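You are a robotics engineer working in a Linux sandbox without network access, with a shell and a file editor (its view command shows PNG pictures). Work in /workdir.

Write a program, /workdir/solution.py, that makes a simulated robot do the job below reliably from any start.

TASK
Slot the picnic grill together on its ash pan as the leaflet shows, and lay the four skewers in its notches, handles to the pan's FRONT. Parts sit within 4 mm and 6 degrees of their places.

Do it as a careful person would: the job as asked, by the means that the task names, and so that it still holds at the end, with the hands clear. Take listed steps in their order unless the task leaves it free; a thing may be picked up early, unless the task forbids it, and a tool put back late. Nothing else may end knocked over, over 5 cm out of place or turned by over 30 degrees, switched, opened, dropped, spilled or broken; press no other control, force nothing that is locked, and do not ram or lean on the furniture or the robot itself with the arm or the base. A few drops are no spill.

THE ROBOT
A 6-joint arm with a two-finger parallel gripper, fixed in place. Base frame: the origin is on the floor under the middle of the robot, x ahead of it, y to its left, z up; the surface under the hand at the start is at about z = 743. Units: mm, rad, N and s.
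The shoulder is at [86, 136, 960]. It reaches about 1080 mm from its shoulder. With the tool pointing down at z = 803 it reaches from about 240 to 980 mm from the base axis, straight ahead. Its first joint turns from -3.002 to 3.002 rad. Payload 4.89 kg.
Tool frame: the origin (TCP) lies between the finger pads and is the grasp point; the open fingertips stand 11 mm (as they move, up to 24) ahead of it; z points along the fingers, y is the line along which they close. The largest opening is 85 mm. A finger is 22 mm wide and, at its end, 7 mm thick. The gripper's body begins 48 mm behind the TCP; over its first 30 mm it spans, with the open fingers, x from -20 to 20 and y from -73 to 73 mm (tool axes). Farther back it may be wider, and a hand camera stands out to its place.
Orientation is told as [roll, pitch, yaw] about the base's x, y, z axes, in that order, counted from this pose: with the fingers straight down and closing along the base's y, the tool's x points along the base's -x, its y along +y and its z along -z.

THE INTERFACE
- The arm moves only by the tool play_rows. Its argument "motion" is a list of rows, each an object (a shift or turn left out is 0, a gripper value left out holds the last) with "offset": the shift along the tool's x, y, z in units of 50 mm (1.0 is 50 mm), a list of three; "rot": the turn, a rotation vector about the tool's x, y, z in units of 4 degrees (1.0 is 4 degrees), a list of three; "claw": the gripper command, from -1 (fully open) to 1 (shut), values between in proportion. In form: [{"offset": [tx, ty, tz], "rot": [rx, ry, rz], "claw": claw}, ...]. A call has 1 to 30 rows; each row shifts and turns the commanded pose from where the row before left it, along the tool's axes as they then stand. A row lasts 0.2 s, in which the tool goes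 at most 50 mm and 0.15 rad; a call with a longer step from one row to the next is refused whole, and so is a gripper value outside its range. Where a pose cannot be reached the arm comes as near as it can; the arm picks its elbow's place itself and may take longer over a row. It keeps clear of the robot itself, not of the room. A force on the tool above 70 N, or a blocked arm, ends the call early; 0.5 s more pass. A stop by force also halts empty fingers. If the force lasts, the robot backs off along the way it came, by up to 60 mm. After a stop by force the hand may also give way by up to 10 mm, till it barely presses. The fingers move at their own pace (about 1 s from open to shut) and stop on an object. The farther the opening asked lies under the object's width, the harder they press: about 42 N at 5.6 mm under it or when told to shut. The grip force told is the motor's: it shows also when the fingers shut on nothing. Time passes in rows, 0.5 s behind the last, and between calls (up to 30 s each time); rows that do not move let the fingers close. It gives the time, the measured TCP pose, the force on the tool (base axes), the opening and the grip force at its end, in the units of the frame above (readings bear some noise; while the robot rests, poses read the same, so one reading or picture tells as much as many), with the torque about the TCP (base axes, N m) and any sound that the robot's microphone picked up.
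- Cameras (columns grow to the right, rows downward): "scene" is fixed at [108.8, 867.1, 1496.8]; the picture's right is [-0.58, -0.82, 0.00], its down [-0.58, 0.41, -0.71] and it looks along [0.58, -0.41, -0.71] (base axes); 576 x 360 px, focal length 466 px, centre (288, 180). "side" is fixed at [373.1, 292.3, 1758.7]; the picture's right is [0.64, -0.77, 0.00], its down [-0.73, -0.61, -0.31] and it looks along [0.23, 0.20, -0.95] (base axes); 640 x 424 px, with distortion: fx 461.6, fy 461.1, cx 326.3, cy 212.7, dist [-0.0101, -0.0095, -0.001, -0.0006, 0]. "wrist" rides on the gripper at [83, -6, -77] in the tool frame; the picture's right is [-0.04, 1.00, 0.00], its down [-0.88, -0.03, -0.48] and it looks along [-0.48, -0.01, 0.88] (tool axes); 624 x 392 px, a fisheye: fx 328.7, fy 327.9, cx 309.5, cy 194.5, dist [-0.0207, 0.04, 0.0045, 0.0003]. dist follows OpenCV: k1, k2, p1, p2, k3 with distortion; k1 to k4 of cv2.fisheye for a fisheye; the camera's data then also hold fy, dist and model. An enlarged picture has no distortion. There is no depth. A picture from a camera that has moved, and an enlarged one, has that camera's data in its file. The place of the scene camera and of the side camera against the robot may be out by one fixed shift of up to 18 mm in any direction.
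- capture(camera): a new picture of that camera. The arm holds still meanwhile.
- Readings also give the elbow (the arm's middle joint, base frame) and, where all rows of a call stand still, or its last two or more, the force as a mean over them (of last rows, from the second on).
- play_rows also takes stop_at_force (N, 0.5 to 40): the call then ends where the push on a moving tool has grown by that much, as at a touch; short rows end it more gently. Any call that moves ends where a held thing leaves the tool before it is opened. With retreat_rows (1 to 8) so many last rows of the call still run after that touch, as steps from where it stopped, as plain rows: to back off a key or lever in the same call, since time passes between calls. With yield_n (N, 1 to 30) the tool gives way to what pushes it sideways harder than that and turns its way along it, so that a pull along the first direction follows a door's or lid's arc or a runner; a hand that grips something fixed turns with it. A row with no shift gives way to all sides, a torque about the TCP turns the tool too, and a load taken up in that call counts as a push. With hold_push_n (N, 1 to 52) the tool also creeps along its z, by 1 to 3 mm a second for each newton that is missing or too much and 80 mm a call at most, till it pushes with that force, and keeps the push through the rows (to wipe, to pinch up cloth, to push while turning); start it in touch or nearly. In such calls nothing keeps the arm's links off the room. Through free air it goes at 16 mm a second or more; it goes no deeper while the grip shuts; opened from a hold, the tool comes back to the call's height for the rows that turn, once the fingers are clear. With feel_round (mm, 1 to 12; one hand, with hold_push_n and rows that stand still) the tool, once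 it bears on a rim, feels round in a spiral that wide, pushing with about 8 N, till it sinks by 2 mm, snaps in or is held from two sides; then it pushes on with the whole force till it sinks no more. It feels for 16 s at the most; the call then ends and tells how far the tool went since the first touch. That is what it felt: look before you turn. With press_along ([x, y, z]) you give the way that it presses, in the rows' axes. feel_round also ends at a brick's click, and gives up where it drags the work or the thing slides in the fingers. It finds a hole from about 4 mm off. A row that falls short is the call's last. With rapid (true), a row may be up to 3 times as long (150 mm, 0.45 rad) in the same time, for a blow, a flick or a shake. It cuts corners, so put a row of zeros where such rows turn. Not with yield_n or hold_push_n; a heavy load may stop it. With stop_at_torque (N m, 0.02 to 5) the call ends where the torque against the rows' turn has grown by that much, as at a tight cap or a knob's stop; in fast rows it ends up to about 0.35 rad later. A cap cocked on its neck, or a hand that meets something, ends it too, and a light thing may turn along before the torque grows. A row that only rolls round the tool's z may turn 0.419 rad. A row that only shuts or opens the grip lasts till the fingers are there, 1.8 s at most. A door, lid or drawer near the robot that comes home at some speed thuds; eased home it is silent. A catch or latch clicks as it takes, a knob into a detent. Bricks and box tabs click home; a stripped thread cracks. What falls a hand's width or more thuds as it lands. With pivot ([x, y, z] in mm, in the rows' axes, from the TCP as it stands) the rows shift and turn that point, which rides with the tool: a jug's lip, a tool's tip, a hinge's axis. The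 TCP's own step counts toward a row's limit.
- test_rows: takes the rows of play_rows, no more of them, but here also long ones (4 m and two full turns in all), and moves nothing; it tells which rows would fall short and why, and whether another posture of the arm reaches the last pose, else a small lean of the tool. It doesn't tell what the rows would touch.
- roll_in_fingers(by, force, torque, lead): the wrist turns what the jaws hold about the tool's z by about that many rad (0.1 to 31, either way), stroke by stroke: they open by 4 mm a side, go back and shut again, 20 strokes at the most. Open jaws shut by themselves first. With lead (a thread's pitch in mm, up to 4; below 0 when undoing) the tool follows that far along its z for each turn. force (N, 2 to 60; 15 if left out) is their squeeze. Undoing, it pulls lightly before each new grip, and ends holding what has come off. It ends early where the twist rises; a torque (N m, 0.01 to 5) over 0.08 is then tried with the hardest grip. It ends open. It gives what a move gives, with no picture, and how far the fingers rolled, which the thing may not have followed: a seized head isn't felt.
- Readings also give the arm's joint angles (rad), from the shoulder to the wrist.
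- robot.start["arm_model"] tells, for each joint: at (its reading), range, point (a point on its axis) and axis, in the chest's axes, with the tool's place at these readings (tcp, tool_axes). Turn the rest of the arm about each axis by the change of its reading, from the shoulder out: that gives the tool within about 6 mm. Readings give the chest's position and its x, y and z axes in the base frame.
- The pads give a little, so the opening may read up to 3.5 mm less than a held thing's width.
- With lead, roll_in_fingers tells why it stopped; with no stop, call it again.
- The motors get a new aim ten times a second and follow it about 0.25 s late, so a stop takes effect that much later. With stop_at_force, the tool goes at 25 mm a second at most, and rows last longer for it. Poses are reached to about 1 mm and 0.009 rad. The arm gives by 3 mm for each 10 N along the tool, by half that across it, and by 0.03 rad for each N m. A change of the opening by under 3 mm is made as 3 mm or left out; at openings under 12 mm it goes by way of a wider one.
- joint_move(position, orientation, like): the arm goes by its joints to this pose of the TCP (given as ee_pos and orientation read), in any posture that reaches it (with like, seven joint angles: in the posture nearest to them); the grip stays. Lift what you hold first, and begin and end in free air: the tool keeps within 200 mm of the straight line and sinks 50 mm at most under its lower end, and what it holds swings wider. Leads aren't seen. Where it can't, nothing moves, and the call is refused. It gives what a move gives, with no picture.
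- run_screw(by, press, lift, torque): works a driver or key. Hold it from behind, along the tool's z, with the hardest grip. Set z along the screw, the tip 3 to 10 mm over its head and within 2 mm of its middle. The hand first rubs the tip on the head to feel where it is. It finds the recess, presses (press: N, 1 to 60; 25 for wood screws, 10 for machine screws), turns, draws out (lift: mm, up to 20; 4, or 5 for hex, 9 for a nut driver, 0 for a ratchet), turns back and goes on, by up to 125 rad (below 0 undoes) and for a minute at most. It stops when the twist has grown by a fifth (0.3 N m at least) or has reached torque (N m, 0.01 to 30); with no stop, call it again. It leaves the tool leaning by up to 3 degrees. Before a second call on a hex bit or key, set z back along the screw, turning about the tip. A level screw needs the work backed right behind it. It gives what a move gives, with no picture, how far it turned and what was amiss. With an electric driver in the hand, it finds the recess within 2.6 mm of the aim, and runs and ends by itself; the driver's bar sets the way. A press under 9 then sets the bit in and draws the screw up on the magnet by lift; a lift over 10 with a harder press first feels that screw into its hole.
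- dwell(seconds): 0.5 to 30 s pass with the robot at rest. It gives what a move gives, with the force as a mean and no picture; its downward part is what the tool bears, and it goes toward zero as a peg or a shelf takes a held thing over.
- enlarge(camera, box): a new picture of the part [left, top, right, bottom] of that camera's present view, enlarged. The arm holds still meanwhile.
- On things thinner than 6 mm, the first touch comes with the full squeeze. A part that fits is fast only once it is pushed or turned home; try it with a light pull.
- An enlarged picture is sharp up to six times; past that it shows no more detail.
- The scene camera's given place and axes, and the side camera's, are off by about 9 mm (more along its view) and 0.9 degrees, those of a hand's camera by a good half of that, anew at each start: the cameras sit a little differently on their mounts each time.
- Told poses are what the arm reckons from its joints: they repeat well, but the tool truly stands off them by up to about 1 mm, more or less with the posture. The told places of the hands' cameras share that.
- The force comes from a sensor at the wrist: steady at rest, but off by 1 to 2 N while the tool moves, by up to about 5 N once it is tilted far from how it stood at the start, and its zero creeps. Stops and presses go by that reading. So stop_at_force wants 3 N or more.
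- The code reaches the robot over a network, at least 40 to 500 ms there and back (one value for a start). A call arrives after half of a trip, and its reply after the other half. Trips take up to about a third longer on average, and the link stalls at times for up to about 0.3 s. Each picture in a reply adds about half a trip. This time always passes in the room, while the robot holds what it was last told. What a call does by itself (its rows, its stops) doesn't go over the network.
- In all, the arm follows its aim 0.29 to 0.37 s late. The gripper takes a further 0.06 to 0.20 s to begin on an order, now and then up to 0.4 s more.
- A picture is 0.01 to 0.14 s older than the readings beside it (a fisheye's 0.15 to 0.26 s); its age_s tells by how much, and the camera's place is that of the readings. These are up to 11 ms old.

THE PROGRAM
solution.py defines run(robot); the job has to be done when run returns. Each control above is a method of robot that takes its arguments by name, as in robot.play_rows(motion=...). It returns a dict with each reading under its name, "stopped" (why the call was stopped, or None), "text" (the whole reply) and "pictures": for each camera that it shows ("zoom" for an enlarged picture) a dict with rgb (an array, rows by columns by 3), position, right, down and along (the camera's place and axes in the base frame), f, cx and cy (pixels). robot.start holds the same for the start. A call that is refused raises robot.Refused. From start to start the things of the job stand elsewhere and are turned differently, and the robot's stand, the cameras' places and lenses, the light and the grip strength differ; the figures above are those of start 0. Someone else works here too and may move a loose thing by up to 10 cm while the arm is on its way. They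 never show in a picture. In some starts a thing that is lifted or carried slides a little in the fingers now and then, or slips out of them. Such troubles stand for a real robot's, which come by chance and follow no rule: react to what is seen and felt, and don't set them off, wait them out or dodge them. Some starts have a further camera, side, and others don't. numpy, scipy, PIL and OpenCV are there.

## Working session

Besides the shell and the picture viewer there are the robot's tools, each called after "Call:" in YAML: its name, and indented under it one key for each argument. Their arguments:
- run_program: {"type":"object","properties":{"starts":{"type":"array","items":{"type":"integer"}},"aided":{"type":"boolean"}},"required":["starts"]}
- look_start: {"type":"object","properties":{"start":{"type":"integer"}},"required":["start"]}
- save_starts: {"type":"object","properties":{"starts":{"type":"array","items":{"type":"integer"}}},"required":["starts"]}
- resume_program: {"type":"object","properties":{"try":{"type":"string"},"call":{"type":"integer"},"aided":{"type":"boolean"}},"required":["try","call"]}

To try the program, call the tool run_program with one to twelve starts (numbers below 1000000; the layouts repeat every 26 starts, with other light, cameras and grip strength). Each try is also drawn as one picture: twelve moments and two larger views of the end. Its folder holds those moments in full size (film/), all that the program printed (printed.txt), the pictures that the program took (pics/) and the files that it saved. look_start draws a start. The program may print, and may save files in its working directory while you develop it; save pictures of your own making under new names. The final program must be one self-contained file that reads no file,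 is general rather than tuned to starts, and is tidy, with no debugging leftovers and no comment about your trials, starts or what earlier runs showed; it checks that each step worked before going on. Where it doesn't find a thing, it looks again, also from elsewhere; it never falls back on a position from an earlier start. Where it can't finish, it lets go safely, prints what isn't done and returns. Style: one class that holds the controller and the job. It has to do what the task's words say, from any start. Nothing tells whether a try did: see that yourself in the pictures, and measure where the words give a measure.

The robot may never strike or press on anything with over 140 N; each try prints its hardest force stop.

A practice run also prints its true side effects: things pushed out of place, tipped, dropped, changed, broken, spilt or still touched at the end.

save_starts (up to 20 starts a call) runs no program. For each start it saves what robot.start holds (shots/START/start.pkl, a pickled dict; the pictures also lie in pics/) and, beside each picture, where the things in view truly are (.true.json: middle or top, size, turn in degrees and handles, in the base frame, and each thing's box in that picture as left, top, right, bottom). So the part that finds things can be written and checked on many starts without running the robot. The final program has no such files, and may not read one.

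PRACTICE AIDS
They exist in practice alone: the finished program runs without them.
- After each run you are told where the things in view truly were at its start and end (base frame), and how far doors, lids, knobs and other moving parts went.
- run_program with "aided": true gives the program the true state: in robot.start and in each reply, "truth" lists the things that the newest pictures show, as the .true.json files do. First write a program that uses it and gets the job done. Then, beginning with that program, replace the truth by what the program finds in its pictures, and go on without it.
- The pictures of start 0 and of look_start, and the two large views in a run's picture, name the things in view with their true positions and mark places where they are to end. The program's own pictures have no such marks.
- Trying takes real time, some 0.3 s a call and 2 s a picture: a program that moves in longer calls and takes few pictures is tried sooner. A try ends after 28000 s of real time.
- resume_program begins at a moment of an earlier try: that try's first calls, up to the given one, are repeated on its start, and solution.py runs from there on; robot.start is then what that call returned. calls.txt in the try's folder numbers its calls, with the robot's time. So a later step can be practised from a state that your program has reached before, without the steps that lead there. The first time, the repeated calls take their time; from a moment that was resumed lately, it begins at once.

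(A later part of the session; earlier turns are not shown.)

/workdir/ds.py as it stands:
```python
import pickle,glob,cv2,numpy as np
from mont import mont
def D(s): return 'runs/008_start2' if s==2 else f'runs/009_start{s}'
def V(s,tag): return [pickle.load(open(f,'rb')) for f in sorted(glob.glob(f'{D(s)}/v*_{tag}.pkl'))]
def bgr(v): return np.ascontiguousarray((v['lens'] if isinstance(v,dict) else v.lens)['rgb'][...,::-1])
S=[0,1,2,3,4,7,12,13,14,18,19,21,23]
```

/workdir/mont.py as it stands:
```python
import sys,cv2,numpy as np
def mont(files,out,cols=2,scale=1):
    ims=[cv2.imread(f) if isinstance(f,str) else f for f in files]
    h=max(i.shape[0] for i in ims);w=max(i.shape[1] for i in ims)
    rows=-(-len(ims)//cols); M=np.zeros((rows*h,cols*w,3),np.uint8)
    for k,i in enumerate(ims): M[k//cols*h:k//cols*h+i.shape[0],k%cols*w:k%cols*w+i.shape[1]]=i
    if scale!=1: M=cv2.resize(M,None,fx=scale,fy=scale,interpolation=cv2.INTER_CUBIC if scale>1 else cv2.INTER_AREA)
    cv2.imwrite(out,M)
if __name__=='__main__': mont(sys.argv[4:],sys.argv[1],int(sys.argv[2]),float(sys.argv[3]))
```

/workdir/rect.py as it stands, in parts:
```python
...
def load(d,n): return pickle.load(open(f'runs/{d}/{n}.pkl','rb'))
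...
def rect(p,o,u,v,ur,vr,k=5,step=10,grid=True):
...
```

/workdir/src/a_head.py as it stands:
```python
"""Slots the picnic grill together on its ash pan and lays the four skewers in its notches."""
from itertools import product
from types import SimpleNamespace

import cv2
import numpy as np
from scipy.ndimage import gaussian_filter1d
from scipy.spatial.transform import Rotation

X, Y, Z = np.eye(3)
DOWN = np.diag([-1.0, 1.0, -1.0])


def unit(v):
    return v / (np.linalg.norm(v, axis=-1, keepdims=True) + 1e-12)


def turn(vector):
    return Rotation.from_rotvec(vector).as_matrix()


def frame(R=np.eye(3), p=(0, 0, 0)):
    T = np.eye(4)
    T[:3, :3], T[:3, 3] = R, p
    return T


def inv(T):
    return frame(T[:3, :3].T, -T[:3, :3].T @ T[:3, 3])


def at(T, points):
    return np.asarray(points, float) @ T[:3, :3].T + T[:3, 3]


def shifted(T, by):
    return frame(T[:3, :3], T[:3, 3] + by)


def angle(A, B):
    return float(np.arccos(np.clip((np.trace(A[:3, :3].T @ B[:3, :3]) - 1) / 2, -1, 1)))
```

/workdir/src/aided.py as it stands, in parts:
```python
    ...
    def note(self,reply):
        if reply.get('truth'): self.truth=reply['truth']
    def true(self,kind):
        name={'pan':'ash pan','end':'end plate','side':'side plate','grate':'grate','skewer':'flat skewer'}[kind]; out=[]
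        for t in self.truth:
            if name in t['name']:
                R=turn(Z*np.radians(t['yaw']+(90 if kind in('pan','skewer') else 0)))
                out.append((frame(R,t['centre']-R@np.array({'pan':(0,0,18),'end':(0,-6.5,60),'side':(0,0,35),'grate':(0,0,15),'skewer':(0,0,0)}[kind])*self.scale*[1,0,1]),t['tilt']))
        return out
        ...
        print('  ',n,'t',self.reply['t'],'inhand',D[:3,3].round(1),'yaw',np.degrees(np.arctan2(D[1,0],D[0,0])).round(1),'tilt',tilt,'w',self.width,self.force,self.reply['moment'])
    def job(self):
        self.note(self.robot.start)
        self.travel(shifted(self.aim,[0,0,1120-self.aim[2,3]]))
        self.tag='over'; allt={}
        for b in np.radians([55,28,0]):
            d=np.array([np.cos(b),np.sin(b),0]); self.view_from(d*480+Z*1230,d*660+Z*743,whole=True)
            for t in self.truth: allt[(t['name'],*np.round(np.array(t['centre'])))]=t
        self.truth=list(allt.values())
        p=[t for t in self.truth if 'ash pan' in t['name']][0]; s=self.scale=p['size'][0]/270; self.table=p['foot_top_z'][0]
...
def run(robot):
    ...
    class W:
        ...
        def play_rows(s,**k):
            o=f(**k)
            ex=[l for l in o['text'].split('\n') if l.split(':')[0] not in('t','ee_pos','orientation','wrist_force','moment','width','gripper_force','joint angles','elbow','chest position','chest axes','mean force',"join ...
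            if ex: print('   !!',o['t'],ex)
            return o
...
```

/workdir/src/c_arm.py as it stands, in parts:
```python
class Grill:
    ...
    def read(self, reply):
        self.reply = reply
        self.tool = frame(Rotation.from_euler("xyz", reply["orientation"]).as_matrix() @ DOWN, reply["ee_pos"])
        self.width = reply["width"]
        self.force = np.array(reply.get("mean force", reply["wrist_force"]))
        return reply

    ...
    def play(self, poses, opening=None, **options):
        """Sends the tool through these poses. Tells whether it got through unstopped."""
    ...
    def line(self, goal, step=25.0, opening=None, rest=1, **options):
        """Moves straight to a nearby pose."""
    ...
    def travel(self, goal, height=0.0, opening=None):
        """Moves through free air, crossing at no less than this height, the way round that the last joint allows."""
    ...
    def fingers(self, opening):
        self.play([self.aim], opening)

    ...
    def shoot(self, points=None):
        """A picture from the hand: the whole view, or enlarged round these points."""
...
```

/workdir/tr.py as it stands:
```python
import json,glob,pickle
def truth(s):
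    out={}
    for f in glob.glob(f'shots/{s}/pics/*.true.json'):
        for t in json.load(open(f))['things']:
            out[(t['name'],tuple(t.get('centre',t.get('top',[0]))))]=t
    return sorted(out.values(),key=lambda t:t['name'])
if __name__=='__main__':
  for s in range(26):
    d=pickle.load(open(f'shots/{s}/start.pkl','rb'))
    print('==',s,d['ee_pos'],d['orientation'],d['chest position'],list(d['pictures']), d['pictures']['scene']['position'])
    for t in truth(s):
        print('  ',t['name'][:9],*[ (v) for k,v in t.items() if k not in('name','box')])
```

View /workdir/pics/a.png

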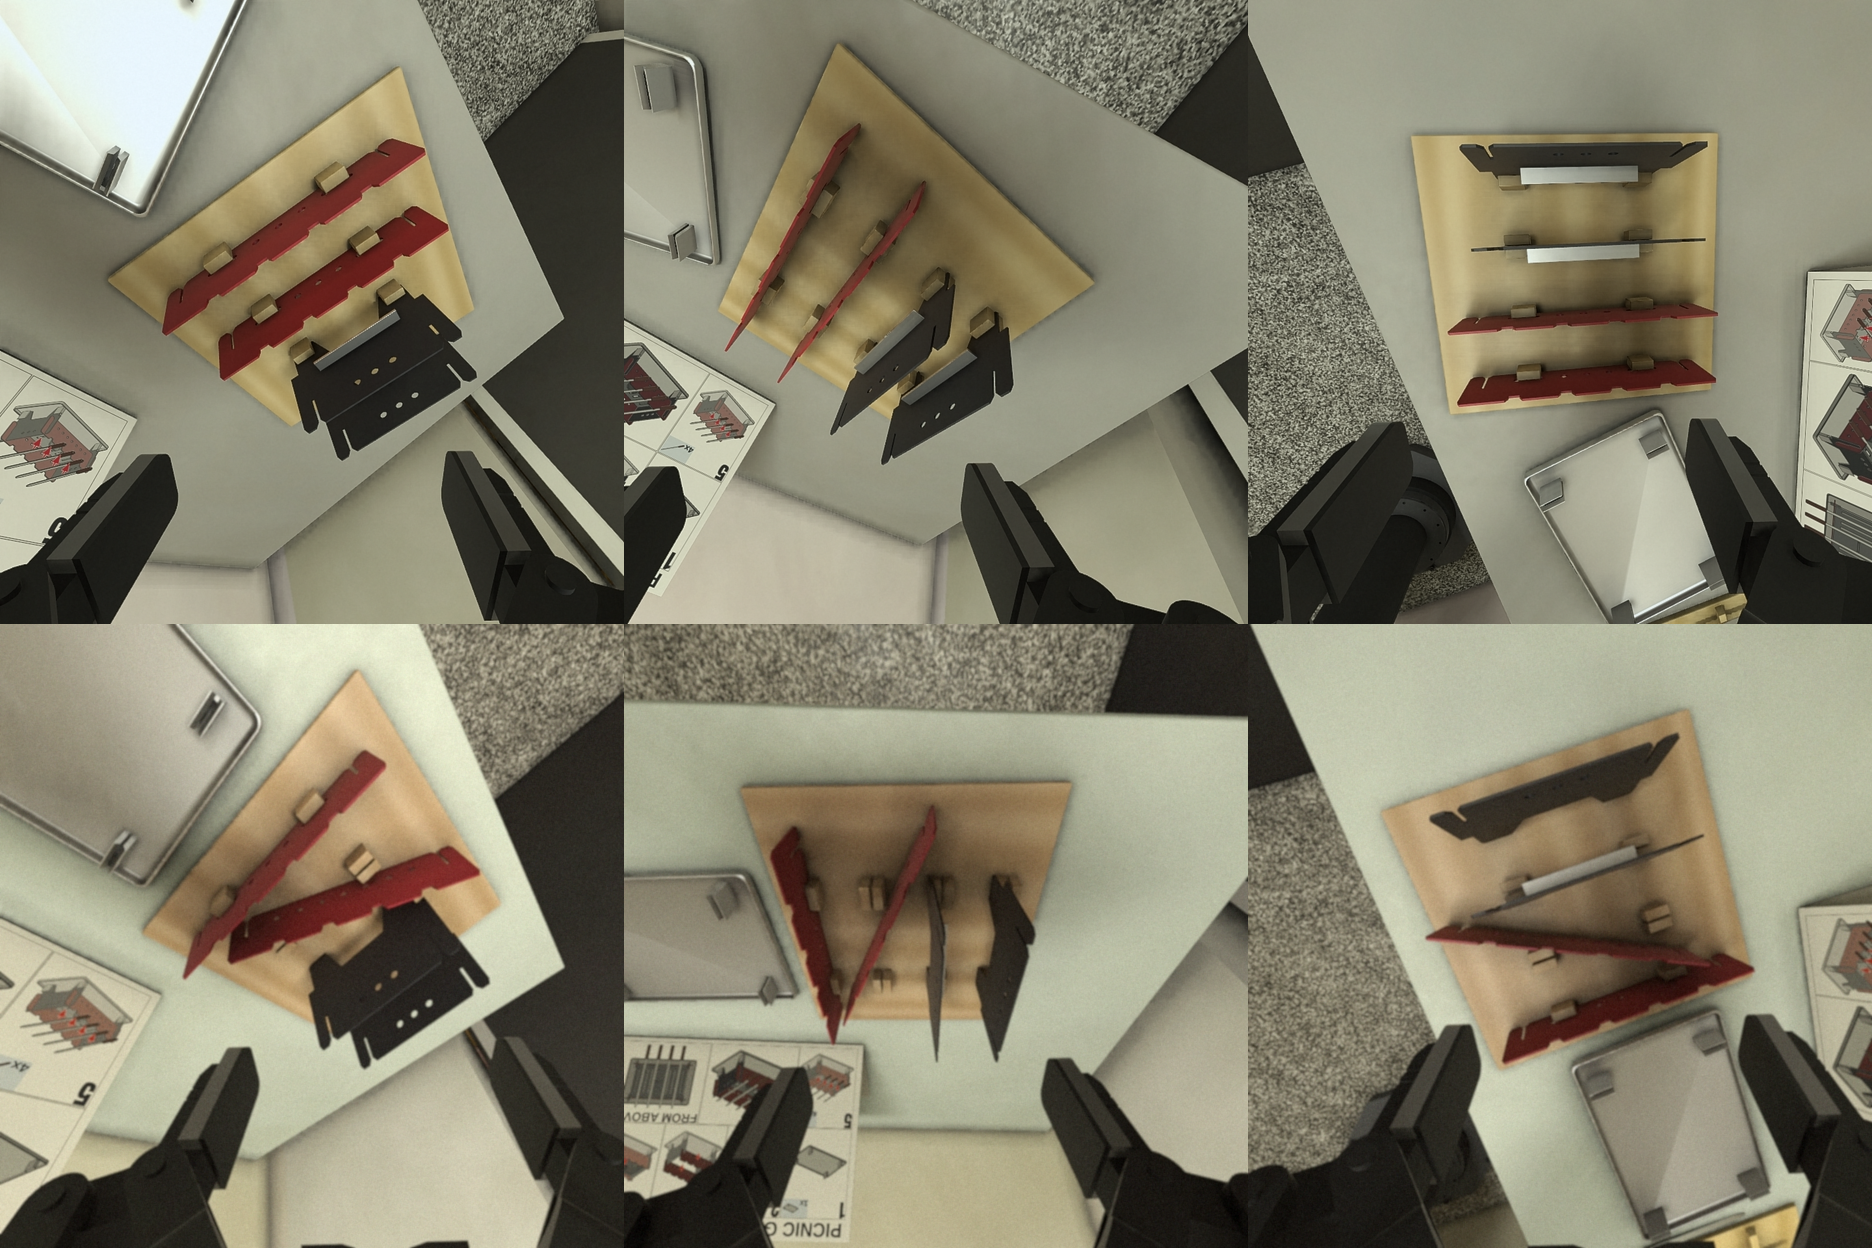

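```bash
cd /workdir; python - <<'E'
a=open('src/aided.py').read()
i=a.index('    def job(self):'); j=a.index('HAND=np')
new='''    def st(self,n,names):
        self.tag=n; self.shoot(); print(n,self.force,self.reply['moment'],self.width,[(t['name'][:8],t['centre'],t['yaw'],t['tilt']) for t in self.truth if any(k in t['name'] for k in names)])
    def job(self):
        self.note(self.robot.start)
        p=[t for t in self.truth if 'ash pan' in t['name']][0]; s=self.scale=p['size'][0]/270; self.table=p['foot_top_z'][0]
        g,tilt=self.true('grate')[0]
        if tilt:
            if g[0,0]<0: g=g@frame(turn(Z*np.pi))
            N=('grate','board')
            G=frame(DOWN,[0,0,2*s+28]); P=g@G
            self.travel(shifted(P,Z*50),self.table+200,opening=24); self.line(P,stop_at_force=8); self.fingers(0); self.st('grip',N)
            self.line(shifted(P,-g[:3,1]*6),step=1); self.st('pull',N); g=shifted(g,-g[:3,1]*6)
            for a in (10,20,30,40):
                H=frame(p=[0,65*s,0]); self.line(g@frame(p=[0,-a/5,0])@H@frame(turn(-X*np.radians(a)))@inv(H)@G,step=2); self.st(f'tilt{a}',N)
            self.line(shifted(self.aim,Z*20),step=3); self.st('lift',N)
        else:
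            T=sorted([t[0] for t in self.true('end')],key=lambda T:T[1,3])[0]; T=T@frame(p=[0,6.5*s,0])
            if T[0,0]<0: T=T@frame(turn(Z*np.pi))
            N=('plate',)
            G=frame(turn(-Y*.6)@DOWN,[-70,0,120*s-6]); P=T@G
            self.travel(P@frame(p=-Z*50),self.table+200,opening=24); self.line(P,stop_at_force=8); self.fingers(0); self.st('grip',N)
            H=frame(p=[100,0,0]); self.line(T@H@frame(turn(Z*np.radians(8)))@inv(H)@G,step=1); self.fingers(24); self.line(self.aim@frame(p=-Z*80));self.st('turn',N)
            self.travel(frame(DOWN,[600,-300,self.table+120]),self.table+250)
            for w in (85,50,24,14,0): self.fingers(w); self.tag='hand'; self.shoot()
'''
open('solution.py','w').write(open('src/a_head.py').read()+open('src/c_arm.py').read()+a[:i]+new+a[j:])
E
```

```text
(no output)
```

Call:
run_program:
  starts: [0,22,1]
  aided: true

```text
start 0: the program ran to its end; ended at 21 s after 16 calls; force stops 0; side effects: mg grate is still touched; picture: runs/010_start0/film.png
truly, at the start (base frame, mm): steel ash pan middle [692.0, 452.0, 762.0], turned -81.0 degrees; black end plate middle [623.0, 859.0, 814.0], turned -173.0 degrees; red side plate middle [612.0, 725.0, 789.0], turned 162.0 degrees; black end plate middle [632.0, 791.0, 814.0], turned -173.0 degrees; red side plate middle [650.0, 654.0, 789.0], turned -173.0 degrees; fire grate middle [700.0, 70.0, 767.0], turned 5.0 degrees; flat skewer middle [637.0, 273.0, 748.0], turned -85.0 degrees; flat skewer middle [687.0, 212.0, 765.0], turned -85.0 degrees; flat skewer middle [690.0, 181.0, 765.0], turned -85.0 degrees; flat skewer middle [693.0, 149.0, 765.0], turned -85.0 degrees; skewer board middle [694.0, 134.0, 754.0], turned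 -85.0 degrees
truly, at the end (base frame, mm): steel ash pan middle [692.0, 452.0, 762.0], turned -81.0 degrees; black end plate middle [623.0, 859.0, 814.0], turned -173.0 degrees; red side plate middle [612.0, 725.0, 789.0], turned 162.0 degrees; black end plate middle [632.0, 791.0, 814.0], turned -173.0 degrees; red side plate middle [650.0, 654.0, 789.0], turned -173.0 degrees; fire grate middle [699.0, 82.0, 822.0], turned 5.0 degrees; flat skewer middle [637.0, 273.0, 748.0], turned -85.0 degrees; flat skewer middle [687.0, 219.0, 779.0], turned -85.0 degrees; flat skewer middle [690.0, 188.0, 788.0], turned -85.0 degrees; flat skewer middle [692.0, 158.0, 798.0], turned -85.0 degrees; skewer board middle [694.0, 140.0, 791.0], turned -85.0 degrees
grip [-0.14 -1.07 -0.18] [0.02, -0.32, 0.18] 4.4 [('fire gra', [700.0, 70.0, 767.0], 5.0, 1), ('skewer b', [694.0, 134.0, 754.0], -85.0, 0)]
pull [-0.6  3.6 -0.4] [-0.2, -0.47, 0.06] 4.0 [('fire gra', [700.0, 65.0, 767.0], 5.0, 1), ('skewer b', [695.0, 129.0, 754.0], -85.0, 0)]
tilt10 [-2.3 -0.7 -4.5] [1.12, -0.36, 0.02] 5.6 [('fire gra', [700.0, 66.0, 777.0], 5.0, 4), ('skewer b', [695.0, 130.0, 760.0], -85.0, 3)]
tilt20 [-2.8 -3.9 -2.9] [1.09, -0.22, 0.13] 8.4 [('fire gra', [701.0, 69.0, 789.0], 5.0, 7), ('skewer b', [695.0, 131.0, 768.0], -85.0, 6)]
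tilt30 [-0.7 -4.6 -3.8] [0.96, 0.11, 0.06] 11.2 [('fire gra', [700.0, 74.0, 798.0], 5.0, 10), ('skewer b', [694.0, 136.0, 774.0], -85.0, 9)]
tilt40 [-1.8 -3.6 -3.7] [0.92, -0.15, 0.23] 13.6 [('fire gra', [700.0, 81.0, 805.0], 5.0, 12), ('skewer b', [694.0, 142.0, 779.0], -85.0, 11)]
lift [-3.3  1.3 -6.1] [0.86, -0.41, 0.34] 11.2 [('fire gra', [699.0, 82.0, 822.0], 5.0, 18), ('skewer b', [694.0, 140.0, 791.0], -85.0, 17)]

start 22: the program ran to its end; ended at 28 s after 16 calls; force stops 0; side effects: mg grate is still touched; picture: runs/010_start22/film.png
truly, at the start (base frame, mm): steel ash pan middle [591.0, 312.0, 764.0], turned -91.0 degrees; black end plate middle [637.0, 709.0, 817.0], turned -6.0 degrees; red side plate middle [624.0, 579.0, 791.0], turned -6.0 degrees; black end plate middle [630.0, 643.0, 817.0], turned -6.0 degrees; red side plate middle [617.0, 513.0, 791.0], turned 174.0 degrees; fire grate middle [563.0, -46.0, 771.0], turned -4.0 degrees; flat skewer middle [576.0, 129.0, 770.0], turned -94.0 degrees; flat skewer middle [574.0, 97.0, 770.0], turned -94.0 degrees; flat skewer middle [571.0, 65.0, 770.0], turned -94.0 degrees; flat skewer middle [569.0, 34.0, 770.0], turned -94.0 degrees; skewer board middle [568.0, 19.0, 758.0], turned -94.0 degrees; picnic grill leaflet middle [923.0, 276.0, 878.0], turned -91.0 degrees
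truly, at the end (base frame, mm): steel ash pan middle [591.0, 312.0, 764.0], turned -91.0 degrees; black end plate middle [637.0, 709.0, 817.0], turned -6.0 degrees; red side plate middle [624.0, 579.0, 791.0], turned -6.0 degrees; black end plate middle [630.0, 643.0, 817.0], turned -6.0 degrees; red side plate middle [617.0, 513.0, 791.0], turned 174.0 degrees; fire grate middle [564.0, -34.0, 827.0], turned -4.0 degrees; flat skewer middle [575.0, 134.0, 775.0], turned -94.0 degrees; flat skewer middle [574.0, 103.0, 784.0], turned -94.0 degrees; flat skewer middle [572.0, 73.0, 794.0], turned -94.0 degrees; flat skewer middle [570.0, 42.0, 803.0], turned -94.0 degrees; skewer board middle [568.0, 24.0, 795.0], turned -94.0 degrees
grip [-0.53  1.32  0.69] [-0.39, 0.17, -0.05] 4.0 [('fire gra', [563.0, -46.0, 771.0], -4.0, 1), ('skewer b', [568.0, 19.0, 758.0], -94.0, 0)]
pull [0.5 5.2 0.6] [-0.41, 0.14, -0.03] 4.0 [('fire gra', [563.0, -51.0, 771.0], -4.0, 1), ('skewer b', [568.0, 15.0, 758.0], -94.0, 0)]
tilt10 [-1.7  2.  -3.9] [0.53, -0.28, 0.02] 5.5 [('fire gra', [563.0, -50.0, 781.0], -4.0, 4), ('skewer b', [568.0, 15.0, 764.0], -94.0, 3)]
tilt20 [-0.4 -0.7 -3.8] [0.7, -0.25, 0.06] 8.4 [('fire gra', [563.0, -46.0, 791.0], -4.0, 7), ('skewer b', [568.0, 17.0, 770.0], -94.0, 6)]
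tilt30 [-0.1 -2.3 -2.6] [0.68, 0.04, -0.02] 11.2 [('fire gra', [564.0, -41.0, 800.0], -4.0, 10), ('skewer b', [569.0, 21.0, 777.0], -94.0, 8)]
tilt40 [-0.4 -1.5 -2. ] [0.69, -0.11, -0.01] 14.1 [('fire gra', [564.0, -35.0, 807.0], -4.0, 12), ('skewer b', [569.0, 27.0, 781.0], -94.0, 11)]
lift [-0.7  3.  -4.9] [0.63, -0.09, 0.04] 11.2 [('fire gra', [564.0, -34.0, 827.0], -4.0, 18), ('skewer b', [568.0, 24.0, 795.0], -94.0, 17)]

start 1: the program ran to its end; ended at 34 s after 19 calls; force stops 0; side effects: none; picture: runs/010_start1/film.png
truly, at the start (base frame, mm): steel ash pan middle [639.0, 414.0, 755.0], turned -84.0 degrees; black end plate middle [584.0, 855.0, 805.0], turned -1.0 degrees; red side plate middle [587.0, 736.0, 780.0], turned 19.0 degrees; black end plate middle [583.0, 791.0, 805.0], turned -1.0 degrees; red side plate middle [581.0, 666.0, 780.0], turned 179.0 degrees; fire grate middle [641.0, 51.0, 761.0], turned -178.0 degrees; flat skewer middle [635.0, 231.0, 762.0], turned -88.0 degrees; flat skewer middle [645.0, 199.0, 762.0], turned -88.0 degrees; flat skewer middle [637.0, 165.0, 762.0], turned -88.0 degrees; flat skewer middle [649.0, 138.0, 762.0], turned -89.0 degrees
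truly, at the end (base frame, mm): steel ash pan middle [639.0, 414.0, 755.0], turned -84.0 degrees; black end plate middle [580.0, 839.0, 805.0], turned 4.0 degrees; red side plate middle [598.0, 709.0, 777.0], turned 25.0 degrees; black end plate middle [584.0, 775.0, 805.0], turned 4.0 degrees; red side plate middle [592.0, 650.0, 780.0], turned -176.0 degrees; fire grate middle [641.0, 51.0, 761.0], turned -178.0 degrees; flat skewer middle [635.0, 231.0, 762.0], turned -88.0 degrees; flat skewer middle [645.0, 199.0, 762.0], turned -88.0 degrees; flat skewer middle [637.0, 165.0, 762.0], turned -88.0 degrees; flat skewer middle [649.0, 138.0, 762.0], turned -89.0 degrees; skewer board middle [639.0, 118.0, 749.0], turned -88.0 degrees
grip [0.44 1.14 0.24] [0.26, 0.11, 0.06] 2.1 [('black en', [584.0, 855.0, 805.0], -1.0, 1), ('red side', [587.0, 736.0, 780.0], 19.0, 0), ('black en', [583.0, 792.0, 805.0], -1.0, 1), ('red side', [581.0, 666.0, 780.0], 179.0, 0), ('plate ra', [582.0, 765.0, 753.0], -91.0, 0)]
turn [ 0.8 -0.6 -0.1] [0.13, 0.04, 0.11] 23.9 [('black en', [580.0, 839.0, 805.0], 4.0, 2), ('red side', [598.0, 709.0, 777.0], 25.0, 28), ('black en', [584.0, 775.0, 805.0], 4.0, 2), ('red side', [592.0, 650.0, 780.0], -176.0, 2), ('plate ra', [586.0, 749.0, 753.0], -86.0, 0)]
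   !! 24.4 ['the forearm leant on something, up to 69 N', 'stops so far: 1', 'stopped in row 25: the arm was blocked (forearm on something outside); the commanded pose is now the measured one']
   !! 26.4 ['stops so far: 1']
   !! 28.2 ['stops so far: 1']
   !! 30.1 ['stops so far: 1']
   !! 31.8 ['stops so far: 1']
   !! 33.2 ['stops so far: 1']
```

```bash
cd /workdir; ls runs/010_start1/film; tail -14 runs/010_start1/calls.txt | cut -c1-200; python -c "
from ds import *
v=pickle.load(open(sorted(glob.glob('runs/010_start1/v*hand.pkl'))[0],'rb')); print(v['tool'].round(2))
f=sorted(glob.glob('runs/010_start1/film/*'))
mont([f[-1],f[-2],f[-3]]+[glob.glob(f'shots/{s}/pics/*scene.png')[0] for s in (1,2,3,4,5,6)],'pics/a.png',3,.7)"
```

```text
00_0s.png
01_0s.png
02_6s.png
03_6s.png
04_14s.png
05_14s.png
06_24s.png
07_24s.png
08_30s.png
09_30s.png
10_34s.png
11_34s.png
6 15.8 s play_rows
7 17.6 s play_rows
8 17.8 s capture
9 24.4 s play_rows
10 26.4 s play_rows
11 26.5 s capture
12 28.2 s play_rows
13 28.4 s capture
14 30.1 s play_rows
15 30.3 s capture
16 31.8 s play_rows
17 31.9 s capture
18 33.2 s play_rows
19 33.4 s capture
[[-1.000e+00  3.000e-02  5.000e-02  5.890e+02]
 [ 3.000e-02  1.000e+00  1.000e-02 -1.883e+02]
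 [-5.000e-02  1.000e-02 -1.000e+00  9.873e+02]
 [ 0.000e+00  0.000e+00  0.000e+00  1.000e+00]]
```

View /workdir/pics/a.png

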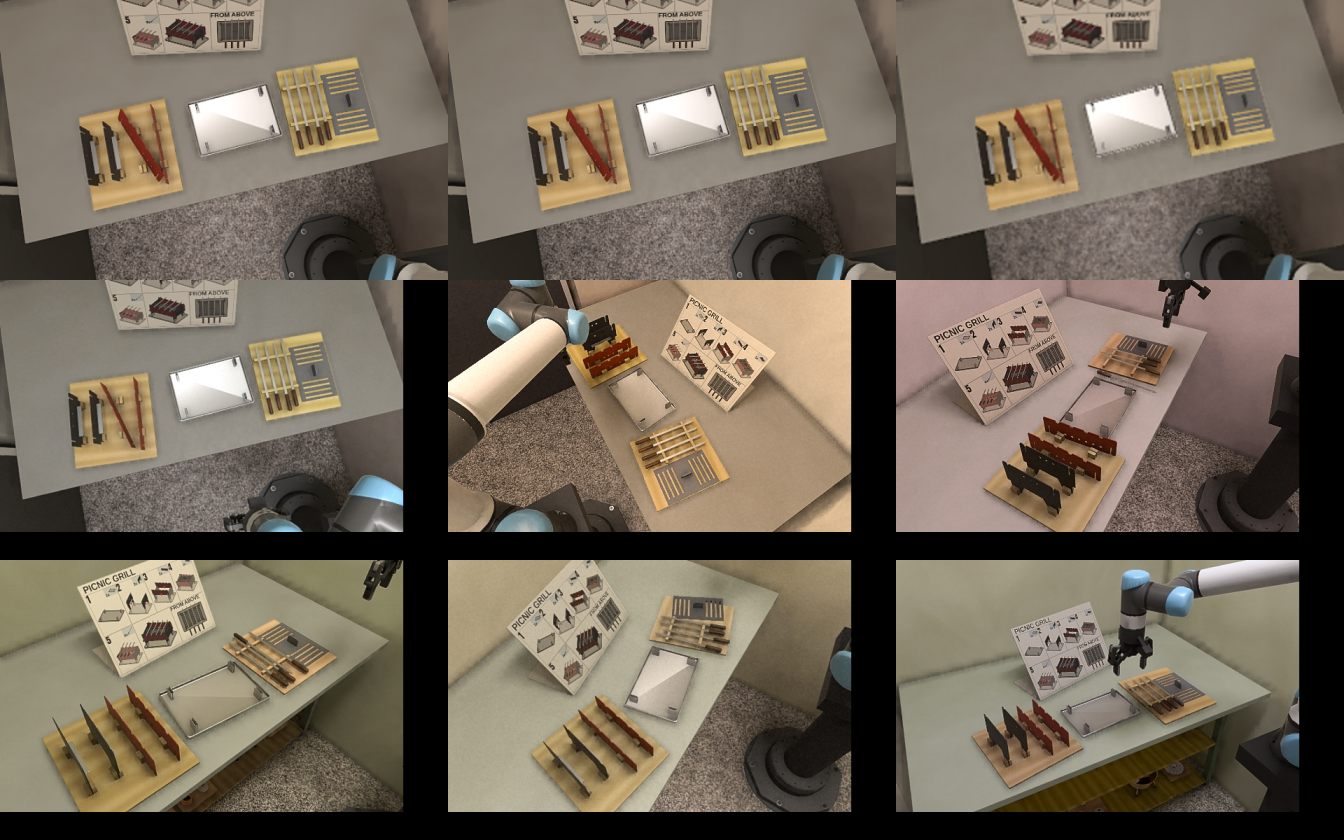

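```bash
cd /workdir; cat > mkexp.py <<'E'
import sys
a=open('src/aided.py').read()
i=a.index('    def job(self):'); j=a.index('HAND=np')
pre='''    def st(self,n,names=('grate','board')):
        f=self.force; m=self.reply['moment']; self.tag=n; self.shoot(); print(n,f,m,self.width,[(t['centre'],t['yaw'],t['tilt']) for t in self.truth if any(k in t['name'] for k in names)])
    def job(self):
        self.note(self.robot.start)
        p=[t for t in self.truth if 'ash pan' in t['name']][0]; s=self.scale=p['size'][0]/270; self.table=p['foot_top_z'][0]
'''
open('solution.py','w').write(open('src/a_head.py').read()+open('src/c_arm.py').read()+a[:i]+pre+sys.stdin.read()+a[j:].replace('if ex: print',"if ex and 0: print"))
E
cp src/c_arm.py src/c_arm0.py; sed -i 's#src/c_arm.py#src/c_arm0.py#' mkexp.py
python mkexp.py <<'E'
        g,tilt=self.true('grate')[0]
        if g[0,0]<0: g=g@frame(turn(Z*np.pi))
        G=frame(DOWN,[0,0,2*s+28]); P=g@G
        self.travel(shifted(P,Z*50),self.table+200,opening=24); self.line(P,stop_at_force=8); self.fingers(0); self.st('grip')
        for n in (20,35,50):
            self.play([self.aim]*6,hold_push_n=n); self.aim=self.tool.copy()
            self.line(shifted(self.aim,-g[:3,1]*10),step=1,hold_push_n=n,rest=0); self.st(f'press{n}')
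        self.aim=self.tool.copy(); self.line(shifted(self.aim,Z*25),step=3); self.st('lift')
E
```

```text
(no output)
```

Call:
run_program:
  starts: [4,25]
  aided: true

```text
start 4: the program ran to its end; ended at 30 s after 15 calls; force stops 0; side effects: mg grate is still touched; picture: runs/011_start4/film.png
truly, at the start (base frame, mm): steel ash pan middle [659.0, 314.0, 751.0], turned -101.0 degrees; black end plate middle [704.0, 728.0, 805.0], turned -5.0 degrees; red side plate middle [692.0, 593.0, 778.0], turned 175.0 degrees; black end plate middle [698.0, 659.0, 805.0], turned -5.0 degrees; red side plate middle [685.0, 524.0, 778.0], turned 175.0 degrees; fire grate middle [648.0, -62.0, 757.0], turned -4.0 degrees; flat skewer middle [662.0, 117.0, 755.0], turned -94.0 degrees; flat skewer middle [660.0, 85.0, 755.0], turned -94.0 degrees; flat skewer middle [682.0, 66.0, 755.0], turned 86.0 degrees; flat skewer middle [655.0, 20.0, 755.0], turned -94.0 degrees; skewer board middle [654.0, 4.0, 743.0], turned -94.0 degrees
truly, at the end (base frame, mm): steel ash pan middle [659.0, 314.0, 751.0], turned -101.0 degrees; black end plate middle [704.0, 728.0, 805.0], turned -5.0 degrees; red side plate middle [692.0, 593.0, 778.0], turned 175.0 degrees; black end plate middle [698.0, 659.0, 805.0], turned -5.0 degrees; red side plate middle [685.0, 524.0, 778.0], turned 175.0 degrees; fire grate middle [646.0, -92.0, 757.0], turned -4.0 degrees; flat skewer middle [660.0, 88.0, 755.0], turned -94.0 degrees; flat skewer middle [658.0, 56.0, 755.0], turned -94.0 degrees; flat skewer middle [680.0, 37.0, 755.0], turned 86.0 degrees; flat skewer middle [653.0, -9.0, 755.0], turned -94.0 degrees; skewer board middle [652.0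, -25.0, 743.0], turned -94.0 degrees
grip [-0.27  0.6   0.41] [-0.27, -0.2, 0.05] 4.5 [([648.0, -62.0, 757.0], -4.0, 1), ([654.0, 4.0, 743.0], -94.0, 0)]
press20 [-2.3 13.  20.4] [-0.32, -0.01, 0.03] 4.5 [([649.0, -69.0, 757.0], -4.0, 1), ([655.0, -2.0, 743.0], -94.0, 0)]
press35 [-0.8 16.2 34.2] [-0.25, 0.18, 0.01] 4.5 [([650.0, -78.0, 757.0], -4.0, 1), ([656.0, -11.0, 743.0], -94.0, 0)]
press50 [-0.3 20.3 51.1] [-0.23, 0.47, -0.07] 4.5 [([650.0, -87.0, 757.0], -4.0, 1), ([656.0, -20.0, 743.0], -94.0, 0)]
SHORT t: 29.6
ee_pos: [645.6, -92.0, 766.9]
orientation: [-0.011, -0.003, -0.07]
wrist_force: [-0.3, 0.5, -3.8]
moment: [-0.38, -0.06, 0.0]
width: 4.5
gripper_force: 42.2
joint angles: [-0.38, 0.579, 0.0, 1.892, 2.477, 1.58, -0.311]
elbow: [279.0, -80.2, 1315.8]
joints allow a turn about the tool's z of: [3.316, -2.618]
chest position: [0.2, 0.1, 960.2]
chest axes: [[1.0, 0.0, -0.0002], [0.0, 1.0, 0.0], [0.0002, 0.0, 1.0]] [ 4.3  4.8 24.9]
lift [-0.3  0.5 -3.8] [-0.38, -0.06, 0.0] 4.5 [([646.0, -92.0, 757.0], -4.0, 1), ([652.0, -25.0, 743.0], -94.0, 0)]

start 25: the program ran to its end; ended at 31 s after 15 calls; force stops 0; side effects: mg grate is still touched; picture: runs/011_start25/film.png
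truly, at the start (base frame, mm): steel ash pan middle [542.0, 329.0, 751.0], turned -88.0 degrees; black end plate middle [537.0, 745.0, 804.0], turned 5.0 degrees; red side plate middle [549.0, 614.0, 778.0], turned -175.0 degrees; black end plate middle [543.0, 678.0, 804.0], turned 5.0 degrees; red side plate middle [555.0, 547.0, 778.0], turned -175.0 degrees; fire grate middle [557.0, -45.0, 758.0], turned 1.0 degrees; flat skewer middle [554.0, 132.0, 756.0], turned -89.0 degrees; flat skewer middle [554.0, 100.0, 756.0], turned -89.0 degrees; flat skewer middle [555.0, 68.0, 756.0], turned -89.0 degrees; flat skewer middle [555.0, 35.0, 756.0], turned -89.0 degrees; picnic grill leaflet middle [893.0, 356.0, 865.0], turned -108.0 degrees; skewer board middle [555.0, 20.0, 744.0], turned -89.0 degrees; plate rack middle [546.0, 650.0, 749.0], turned -85.0 degrees
truly, at the end (base frame, mm): steel ash pan middle [542.0, 329.0, 751.0], turned -88.0 degrees; black end plate middle [537.0, 745.0, 804.0], turned 5.0 degrees; red side plate middle [549.0, 614.0, 778.0], turned -175.0 degrees; black end plate middle [543.0, 678.0, 804.0], turned 5.0 degrees; red side plate middle [555.0, 547.0, 778.0], turned -175.0 degrees; fire grate middle [558.0, -75.0, 761.0], turned 1.0 degrees; flat skewer middle [553.0, 103.0, 757.0], turned -89.0 degrees; flat skewer middle [553.0, 71.0, 757.0], turned -89.0 degrees; flat skewer middle [554.0, 38.0, 758.0], turned -89.0 degrees; flat skewer middle [555.0, 6.0, 758.0], turned -89.0 degrees; skewer board middle [555.0, -10.0, 746.0], turned -89.0 degrees
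grip [ 0.41  0.06 -0.2 ] [-0.2, 0.23, -0.12] 4.4 [([557.0, -45.0, 758.0], 1.0, 1), ([555.0, 20.0, 744.0], -89.0, 0)]
press20 [-1.3 13.3 23.6] [-0.16, 0.38, -0.13] 4.4 [([558.0, -51.0, 757.0], 1.0, 1), ([555.0, 15.0, 744.0], -89.0, 0)]
press35 [-1.2 16.7 34.3] [-0.23, 0.03, -0.07] 4.4 [([559.0, -61.0, 757.0], 1.0, 1), ([556.0, 5.0, 744.0], -89.0, 0)]
press50 [-0.8 20.4 48.5] [-0.17, 0.14, -0.03] 4.4 [([560.0, -69.0, 757.0], 1.0, 1), ([557.0, -3.0, 744.0], -89.0, 0)]
SHORT t: 30.5
ee_pos: [557.7, -75.5, 770.7]
orientation: [-0.016, 0.0, 0.019]
wrist_force: [-0.5, 0.2, -4.9]
moment: [-0.5, -0.07, 0.0]
width: 4.4
gripper_force: 18.6
joint angles: [-0.412, 0.433, 0.0, 2.155, 2.595, 1.585, -0.431]
elbow: [226.1, -65.1, 1346.1]
joints allow a turn about the tool's z of: [3.491, -2.618]
chest position: [0.2, -0.0, 960.0]
chest axes: [[1.0, 0.0, -0.0002], [0.0, 1.0, 0.0], [0.0002, 0.0, 1.0]] [ 2.2  6.  21.6]
lift [-0.5  0.2 -4.9] [-0.5, -0.07, 0.0] 4.4 [([557.0, -75.0, 761.0], 1.0, 2), ([555.0, -10.0, 746.0], -89.0, 1)]
```

```bash
cd /workdir; python - <<'E'
from ds import *
from tr import truth
for s in (0,4):
    last=None
    for f in sorted(glob.glob(D(s)+'/v*.pkl'))[38:]:
        v=pickle.load(open(f,'rb')); o=[(t['centre'],t['yaw'],t['tilt']) for t in v['truth'] or [] if 'grate' in t['name'] or 'board' in t['name']]
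        if len(o)==2 and o!=last: print(s,v['tag'],o,round(np.linalg.norm(np.subtract(o[0][0],o[1][0])),1)); last=o
for s in range(26):
    T=truth(s); g=[t for t in T if 'grate' in t['name']][0]; b=[t for t in T if 'board' in t['name']]
    if b:
        b=b[0]; a=np.radians(b['yaw']+90); d=np.subtract(g['centre'],b['centre']); print(s,round(g['size'][0]/204,3),g['tilt'],b['size'][:2],round(d[0]*np.cos(a)+d[1]*np.sin(a)),round(-d[0]*np.sin(a)+d[1]*np.cos(a),1),(g['yaw']-b['yaw'])%180,end=' | ')
E
python mkexp.py <<'E'
        g,tilt=self.true('grate')[0]
        if g[0,0]<0: g=g@frame(turn(Z*np.pi))
        G=frame(DOWN,[0,0,2*s+28]); P=g@G
        self.travel(shifted(P,Z*50),self.table+200,opening=24); self.line(P,stop_at_force=8); self.fingers(0); self.st('grip')
        z=lambda: self.shoot(at(self.tool,[[30,50,30],[90,85,20]]))
        self.tag='z'; z()
        self.line(shifted(self.aim,-Z*21),step=1); print(self.force)
        self.line(shifted(self.aim,-g[:3,1]*7),step=1); print(self.force); z()
        for i in range(4):
            self.read(self.robot.dwell(seconds=30)); print(self.force,self.tool[:3,3])
        z(); self.line(shifted(self.aim,g[:3,1]*3),step=1); self.line(shifted(self.aim,Z*21),step=2); z()
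E
```

```text
0 grate_pre [([700.0, 70.0, 767.0], 5.0, 1), ([694.0, 134.0, 754.0], -85.0, 0)] 65.6
0 grate_grip [([700.0, 72.0, 767.0], 5.0, 1), ([694.0, 137.0, 754.0], -85.0, 0)] 66.6
0 grate_carry [([692.0, 458.0, 911.0], 98.0, 3), ([628.0, 449.0, 895.0], 8.0, 3)] 66.6
0 grate_zoom [([692.0, 459.0, 911.0], 98.0, 3), ([628.0, 449.0, 895.0], 9.0, 3)] 66.7
0 grate_seated [([590.0, 486.0, 886.0], 62.0, 3), ([532.0, 516.0, 873.0], -28.0, 3)] 66.6
0 grate_post [([596.0, 487.0, 878.0], 62.0, 4), ([538.0, 517.0, 868.0], -28.0, 5)] 66.1
0 skewer_hover [([596.0, 488.0, 878.0], 63.0, 4), ([537.0, 518.0, 868.0], -28.0, 5)] 66.9
0 skewer_grip [([597.0, 488.0, 878.0], 63.0, 4), ([538.0, 517.0, 868.0], -27.0, 5)] 66.5
0 skewer_carry [([597.0, 488.0, 878.0], 63.0, 4), ([538.0, 518.0, 868.0], -27.0, 5)] 66.9
0 skewer_seated [([652.0, 557.0, 842.0], 68.0, 23), ([590.0, 579.0, 835.0], -25.0, 23)] 66.2
0 skewer_post [([657.0, 560.0, 840.0], 68.0, 22), ([595.0, 583.0, 833.0], -24.0, 23)] 66.5
0 skewer_hover [([657.0, 560.0, 840.0], 68.0, 22), ([595.0, 582.0, 833.0], -24.0, 23)] 66.2
0 skewer_grip [([658.0, 562.0, 839.0], 68.0, 22), ([596.0, 584.0, 832.0], -24.0, 22)] 66.2
0 skewer_carry [([659.0, 562.0, 839.0], 68.0, 22), ([596.0, 584.0, 833.0], -24.0, 22)] 67.0
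0 skewer_grip [([660.0, 562.0, 838.0], 69.0, 22), ([597.0, 584.0, 832.0], -24.0, 22)] 67.0
0 skewer_carry [([670.0, 551.0, 837.0], 67.0, 22), ([609.0, 575.0, 830.0], -26.0, 22)] 65.9
0 skewer_seated [([671.0, 551.0, 836.0], 67.0, 22), ([609.0, 575.0, 830.0], -26.0, 22)] 66.8
0 skewer_grip [([674.0, 552.0, 835.0], 68.0, 21), ([612.0, 575.0, 829.0], -25.0, 22)] 66.4
0 skewer_carry [([674.0, 552.0, 835.0], 68.0, 21), ([612.0, 576.0, 829.0], -25.0, 22)] 66.8
0 skewer_seated [([677.0, 556.0, 842.0], 68.0, 25), ([615.0, 579.0, 838.0], -25.0, 25)] 66.2
4 side_carry [([648.0, -62.0, 757.0], -4.0, 1), ([654.0, 4.0, 743.0], -94.0, 0)] 67.7
4 grate_grip [([648.0, -62.0, 757.0], -4.0, 1), ([654.0, 5.0, 743.0], -94.0, 0)] 68.7
4 grate_carry [([658.0, 311.0, 901.0], -101.0, 1), ([723.0, 297.0, 888.0], 169.0, 0)] 67.7
4 grate_zoom [([658.0, 311.0, 902.0], -101.0, 1), ([723.0, 297.0, 888.0], 169.0, 0)] 67.9
4 grate_seated [([657.0, 309.0, 882.0], -101.0, 4), ([723.0, 294.0, 868.0], 169.0, 4)] 69.1
4 grate_post [([658.0, 309.0, 881.0], -101.0, 4), ([723.0, 294.0, 867.0], 169.0, 4)] 68.2
4 skewer_grip [([660.0, 309.0, 888.0], -101.0, 7), ([724.0, 295.0, 868.0], 169.0, 7)] 68.5
4 skewer_carry [([657.0, 309.0, 881.0], -101.0, 4), ([723.0, 295.0, 867.0], 169.0, 4)] 68.9
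4 skewer_seated [([658.0, 310.0, 880.0], -101.0, 5), ([723.0, 295.0, 866.0], 169.0, 5)] 68.2
4 skewer_post [([658.0, 310.0, 881.0], -101.0, 4), ([723.0, 295.0, 867.0], 169.0, 4)] 68.2
4 skewer_grip [([657.0, 310.0, 880.0], -101.0, 5), ([722.0, 295.0, 866.0], 169.0, 5)] 68.2
4 skewer_carry [([657.0, 309.0, 881.0], -101.0, 4), ([722.0, 295.0, 867.0], 169.0, 4)] 67.9
4 skewer_grip [([658.0, 310.0, 880.0], -101.0, 5), ([723.0, 295.0, 866.0], 169.0, 5)] 68.2
4 skewer_carry [([658.0, 310.0, 881.0], -101.0, 4), ([723.0, 295.0, 867.0], 169.0, 4)] 68.2
4 skewer_carry [([641.0, 303.0, 882.0], -94.0, 5), ([707.0, 296.0, 867.0], 176.0, 4)] 68.0
4 skewer_seated [([642.0, 303.0, 881.0], -94.0, 5), ([708.0, 296.0, 867.0], 176.0, 4)] 67.8
0 1.049 1 [261.0, 322.0] 0 -64.3 90.0 | 3 0.951 0 [277.0, 277.0] -12 -72.5 90.0 | 4 1.069 1 [269.0, 289.0] -1 -66.3 90.0 | 5 1.015 0 [261.0, 294.0] -1 -84.9 100.0 | 6 0.971 0 [259.0, 315.0] -1 -65.1 90.0 | 7 1.029 0 [299.0, 294.0] -23 -75.6 87.0 | 8 0.995 0 [279.0, 317.0] 8 -68.5 88.0 | 9 0.966 0 [294.0, 298.0] -4 -70.3 90.0 | 12 1.044 0 [300.0, 281.0] -1 -74.5 90.0 | 13 1.01 0 [267.0, 286.0] 1 -66.9 90.0 | 14 1.029 0 [270.0, 302.0] 0 -68.0 90.0 | 16 1.029 0 [295.0, 314.0] 0 -73.2 90.0 | 17 1.078 0 [280.0, 297.0] -1 -71.6 90.0 | 19 0.995 0 [296.0, 324.0] 0 -73.1 90.0 | 20 1.015 0 [298.0, 308.0] 1 -74.5 90.0 | 22 1.029 1 [262.0, 307.0] 0 -65.2 90.0 | 23 0.971 0 [274.0, 301.0] 0 -69.3 90.0 | 25 1.039 1 [264.0, 290.0] 1 -65.0 90.0 | 
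```

Call:
run_program:
  starts: [22]
  aided: true

```text
start 22: the program ran to its end; ended at 149 s after 16 calls; force stops 0; side effects: mg grate is still touched; picture: runs/012_start22/film.png
truly, at the start (base frame, mm): steel ash pan middle [591.0, 312.0, 764.0], turned -91.0 degrees; black end plate middle [637.0, 709.0, 817.0], turned -6.0 degrees; red side plate middle [624.0, 579.0, 791.0], turned -6.0 degrees; black end plate middle [630.0, 643.0, 817.0], turned -6.0 degrees; red side plate middle [617.0, 513.0, 791.0], turned 174.0 degrees; fire grate middle [563.0, -46.0, 771.0], turned -4.0 degrees; flat skewer middle [576.0, 129.0, 770.0], turned -94.0 degrees; flat skewer middle [574.0, 97.0, 770.0], turned -94.0 degrees; flat skewer middle [571.0, 65.0, 770.0], turned -94.0 degrees; flat skewer middle [569.0, 34.0, 770.0], turned -94.0 degrees; skewer board middle [568.0, 19.0, 758.0], turned -94.0 degrees; picnic grill leaflet middle [923.0, 276.0, 878.0], turned -91.0 degrees
truly, at the end (base frame, mm): steel ash pan middle [591.0, 312.0, 764.0], turned -91.0 degrees; black end plate middle [637.0, 709.0, 817.0], turned -6.0 degrees; red side plate middle [624.0, 579.0, 791.0], turned -6.0 degrees; black end plate middle [630.0, 643.0, 817.0], turned -6.0 degrees; red side plate middle [617.0, 513.0, 791.0], turned 174.0 degrees; fire grate middle [562.0, -51.0, 772.0], turned -4.0 degrees; flat skewer middle [575.0, 125.0, 770.0], turned -94.0 degrees; flat skewer middle [573.0, 93.0, 770.0], turned -94.0 degrees; flat skewer middle [570.0, 61.0, 770.0], turned -94.0 degrees; flat skewer middle [568.0, 30.0, 770.0], turned -94.0 degrees; skewer board middle [567.0, 15.0, 758.0], turned -94.0 degrees
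grip [-0.53  1.32  0.69] [-0.39, 0.17, -0.05] 4.0 [([563.0, -46.0, 771.0], -4.0, 1), ([568.0, 19.0, 758.0], -94.0, 0)]
SHORT t: 14.9
ee_pos: [563.7, -46.4, 781.9]
orientation: [-0.01, -0.003, -0.071]
wrist_force: [-7.1, 3.4, 45.7]
moment: [-0.2, 0.4, -0.07]
width: 4.0
gripper_force: 25.7
joint angles: [-0.356, 0.414, 0.0, 2.142, 2.56, 1.58, -0.284]
elbow: [223.0, -53.2, 1349.1]
joints allow a turn about the tool's z of: [3.316, -2.618]
chest position: [-1.0, 0.2, 960.0]
chest axes: [[1.0, 0.0, 0.001], [0.0, 1.0, -0.0002], [-0.001, 0.0002, 1.0]] [ -0.7          0.4        -17.23703704]
[-7.1  3.4 45.7]
[-7.  22.1 50.7]
[-4.1  15.41 46.09] [565.  -51.1 781.8]
[-2.26  8.08 44.99] [565.5 -52.6 782. ]
[-1.21  4.46 44.39] [565.8 -53.6 781.9]
[-0.75  2.54 44.15] [566.  -54.  781.9]
SHORT t: 148.6
ee_pos: [562.6, -50.9, 782.2]
orientation: [-0.012, -0.002, -0.07]
wrist_force: [0.0, -1.1, -0.3]
moment: [-0.49, -0.2, 0.0]
width: 4.0
gripper_force: 26.2
joint angles: [-0.363, 0.408, 0.0, 2.145, 2.559, 1.581, -0.293]
elbow: [219.9, -54.0, 1349.8]
joints allow a turn about the tool's z of: [3.316, -2.618]
chest position: [-0.1, -0.1, 960.2]
chest axes: [[1.0, 0.0, -0.0001], [0.0, 1.0, 0.0], [0.0001, 0.0, 1.0]] [ 0.82097411  0.5097438  20.7       ]
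```

```bash
cd /workdir; python -c "
from ds import *
mont([bgr(pickle.load(open(f,'rb'))) for f in sorted(glob.glob('runs/012_start22/v*_z.pkl'))],'pics/a.png',4,.7)"
```

```text
(no output)
```

View /workdir/pics/a.png

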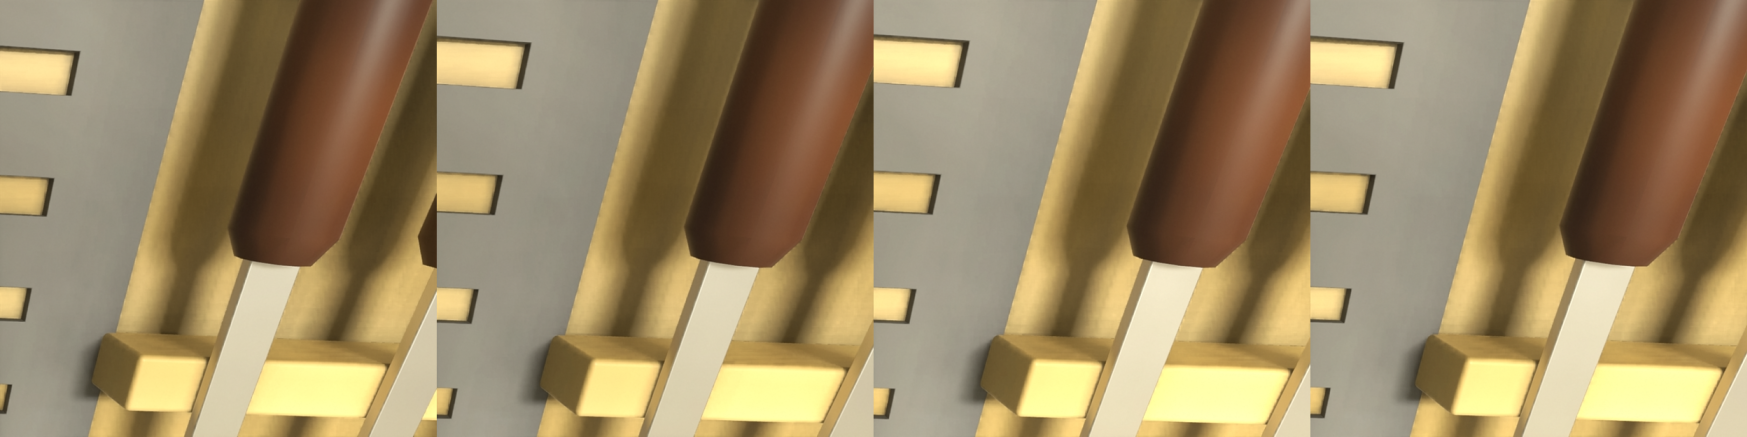

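```bash
cd /workdir; python -c "
from ds import *
from rect import *
H=[pickle.load(open(f,'rb')) for f in sorted(glob.glob('runs/010_start1/v*hand.pkl'))]
ims=[bgr(V(s,'pan')[0]) for s in (0,12,19)]
for v in (H[0],H[2],H[4]):
    T=v['tool']; p=dict(v['lens']); p['rgb']=(255*(p['rgb']/255.)**.6).astype(np.uint8)
    ims.append(rect(p,T[:3,3]+11*T[:3,0],T[:3,1],T[:3,2],(-15,89),(-70,34),k=6))
mont(ims,'pics/a.png',3,.9)"
```

```text
(no output)
```

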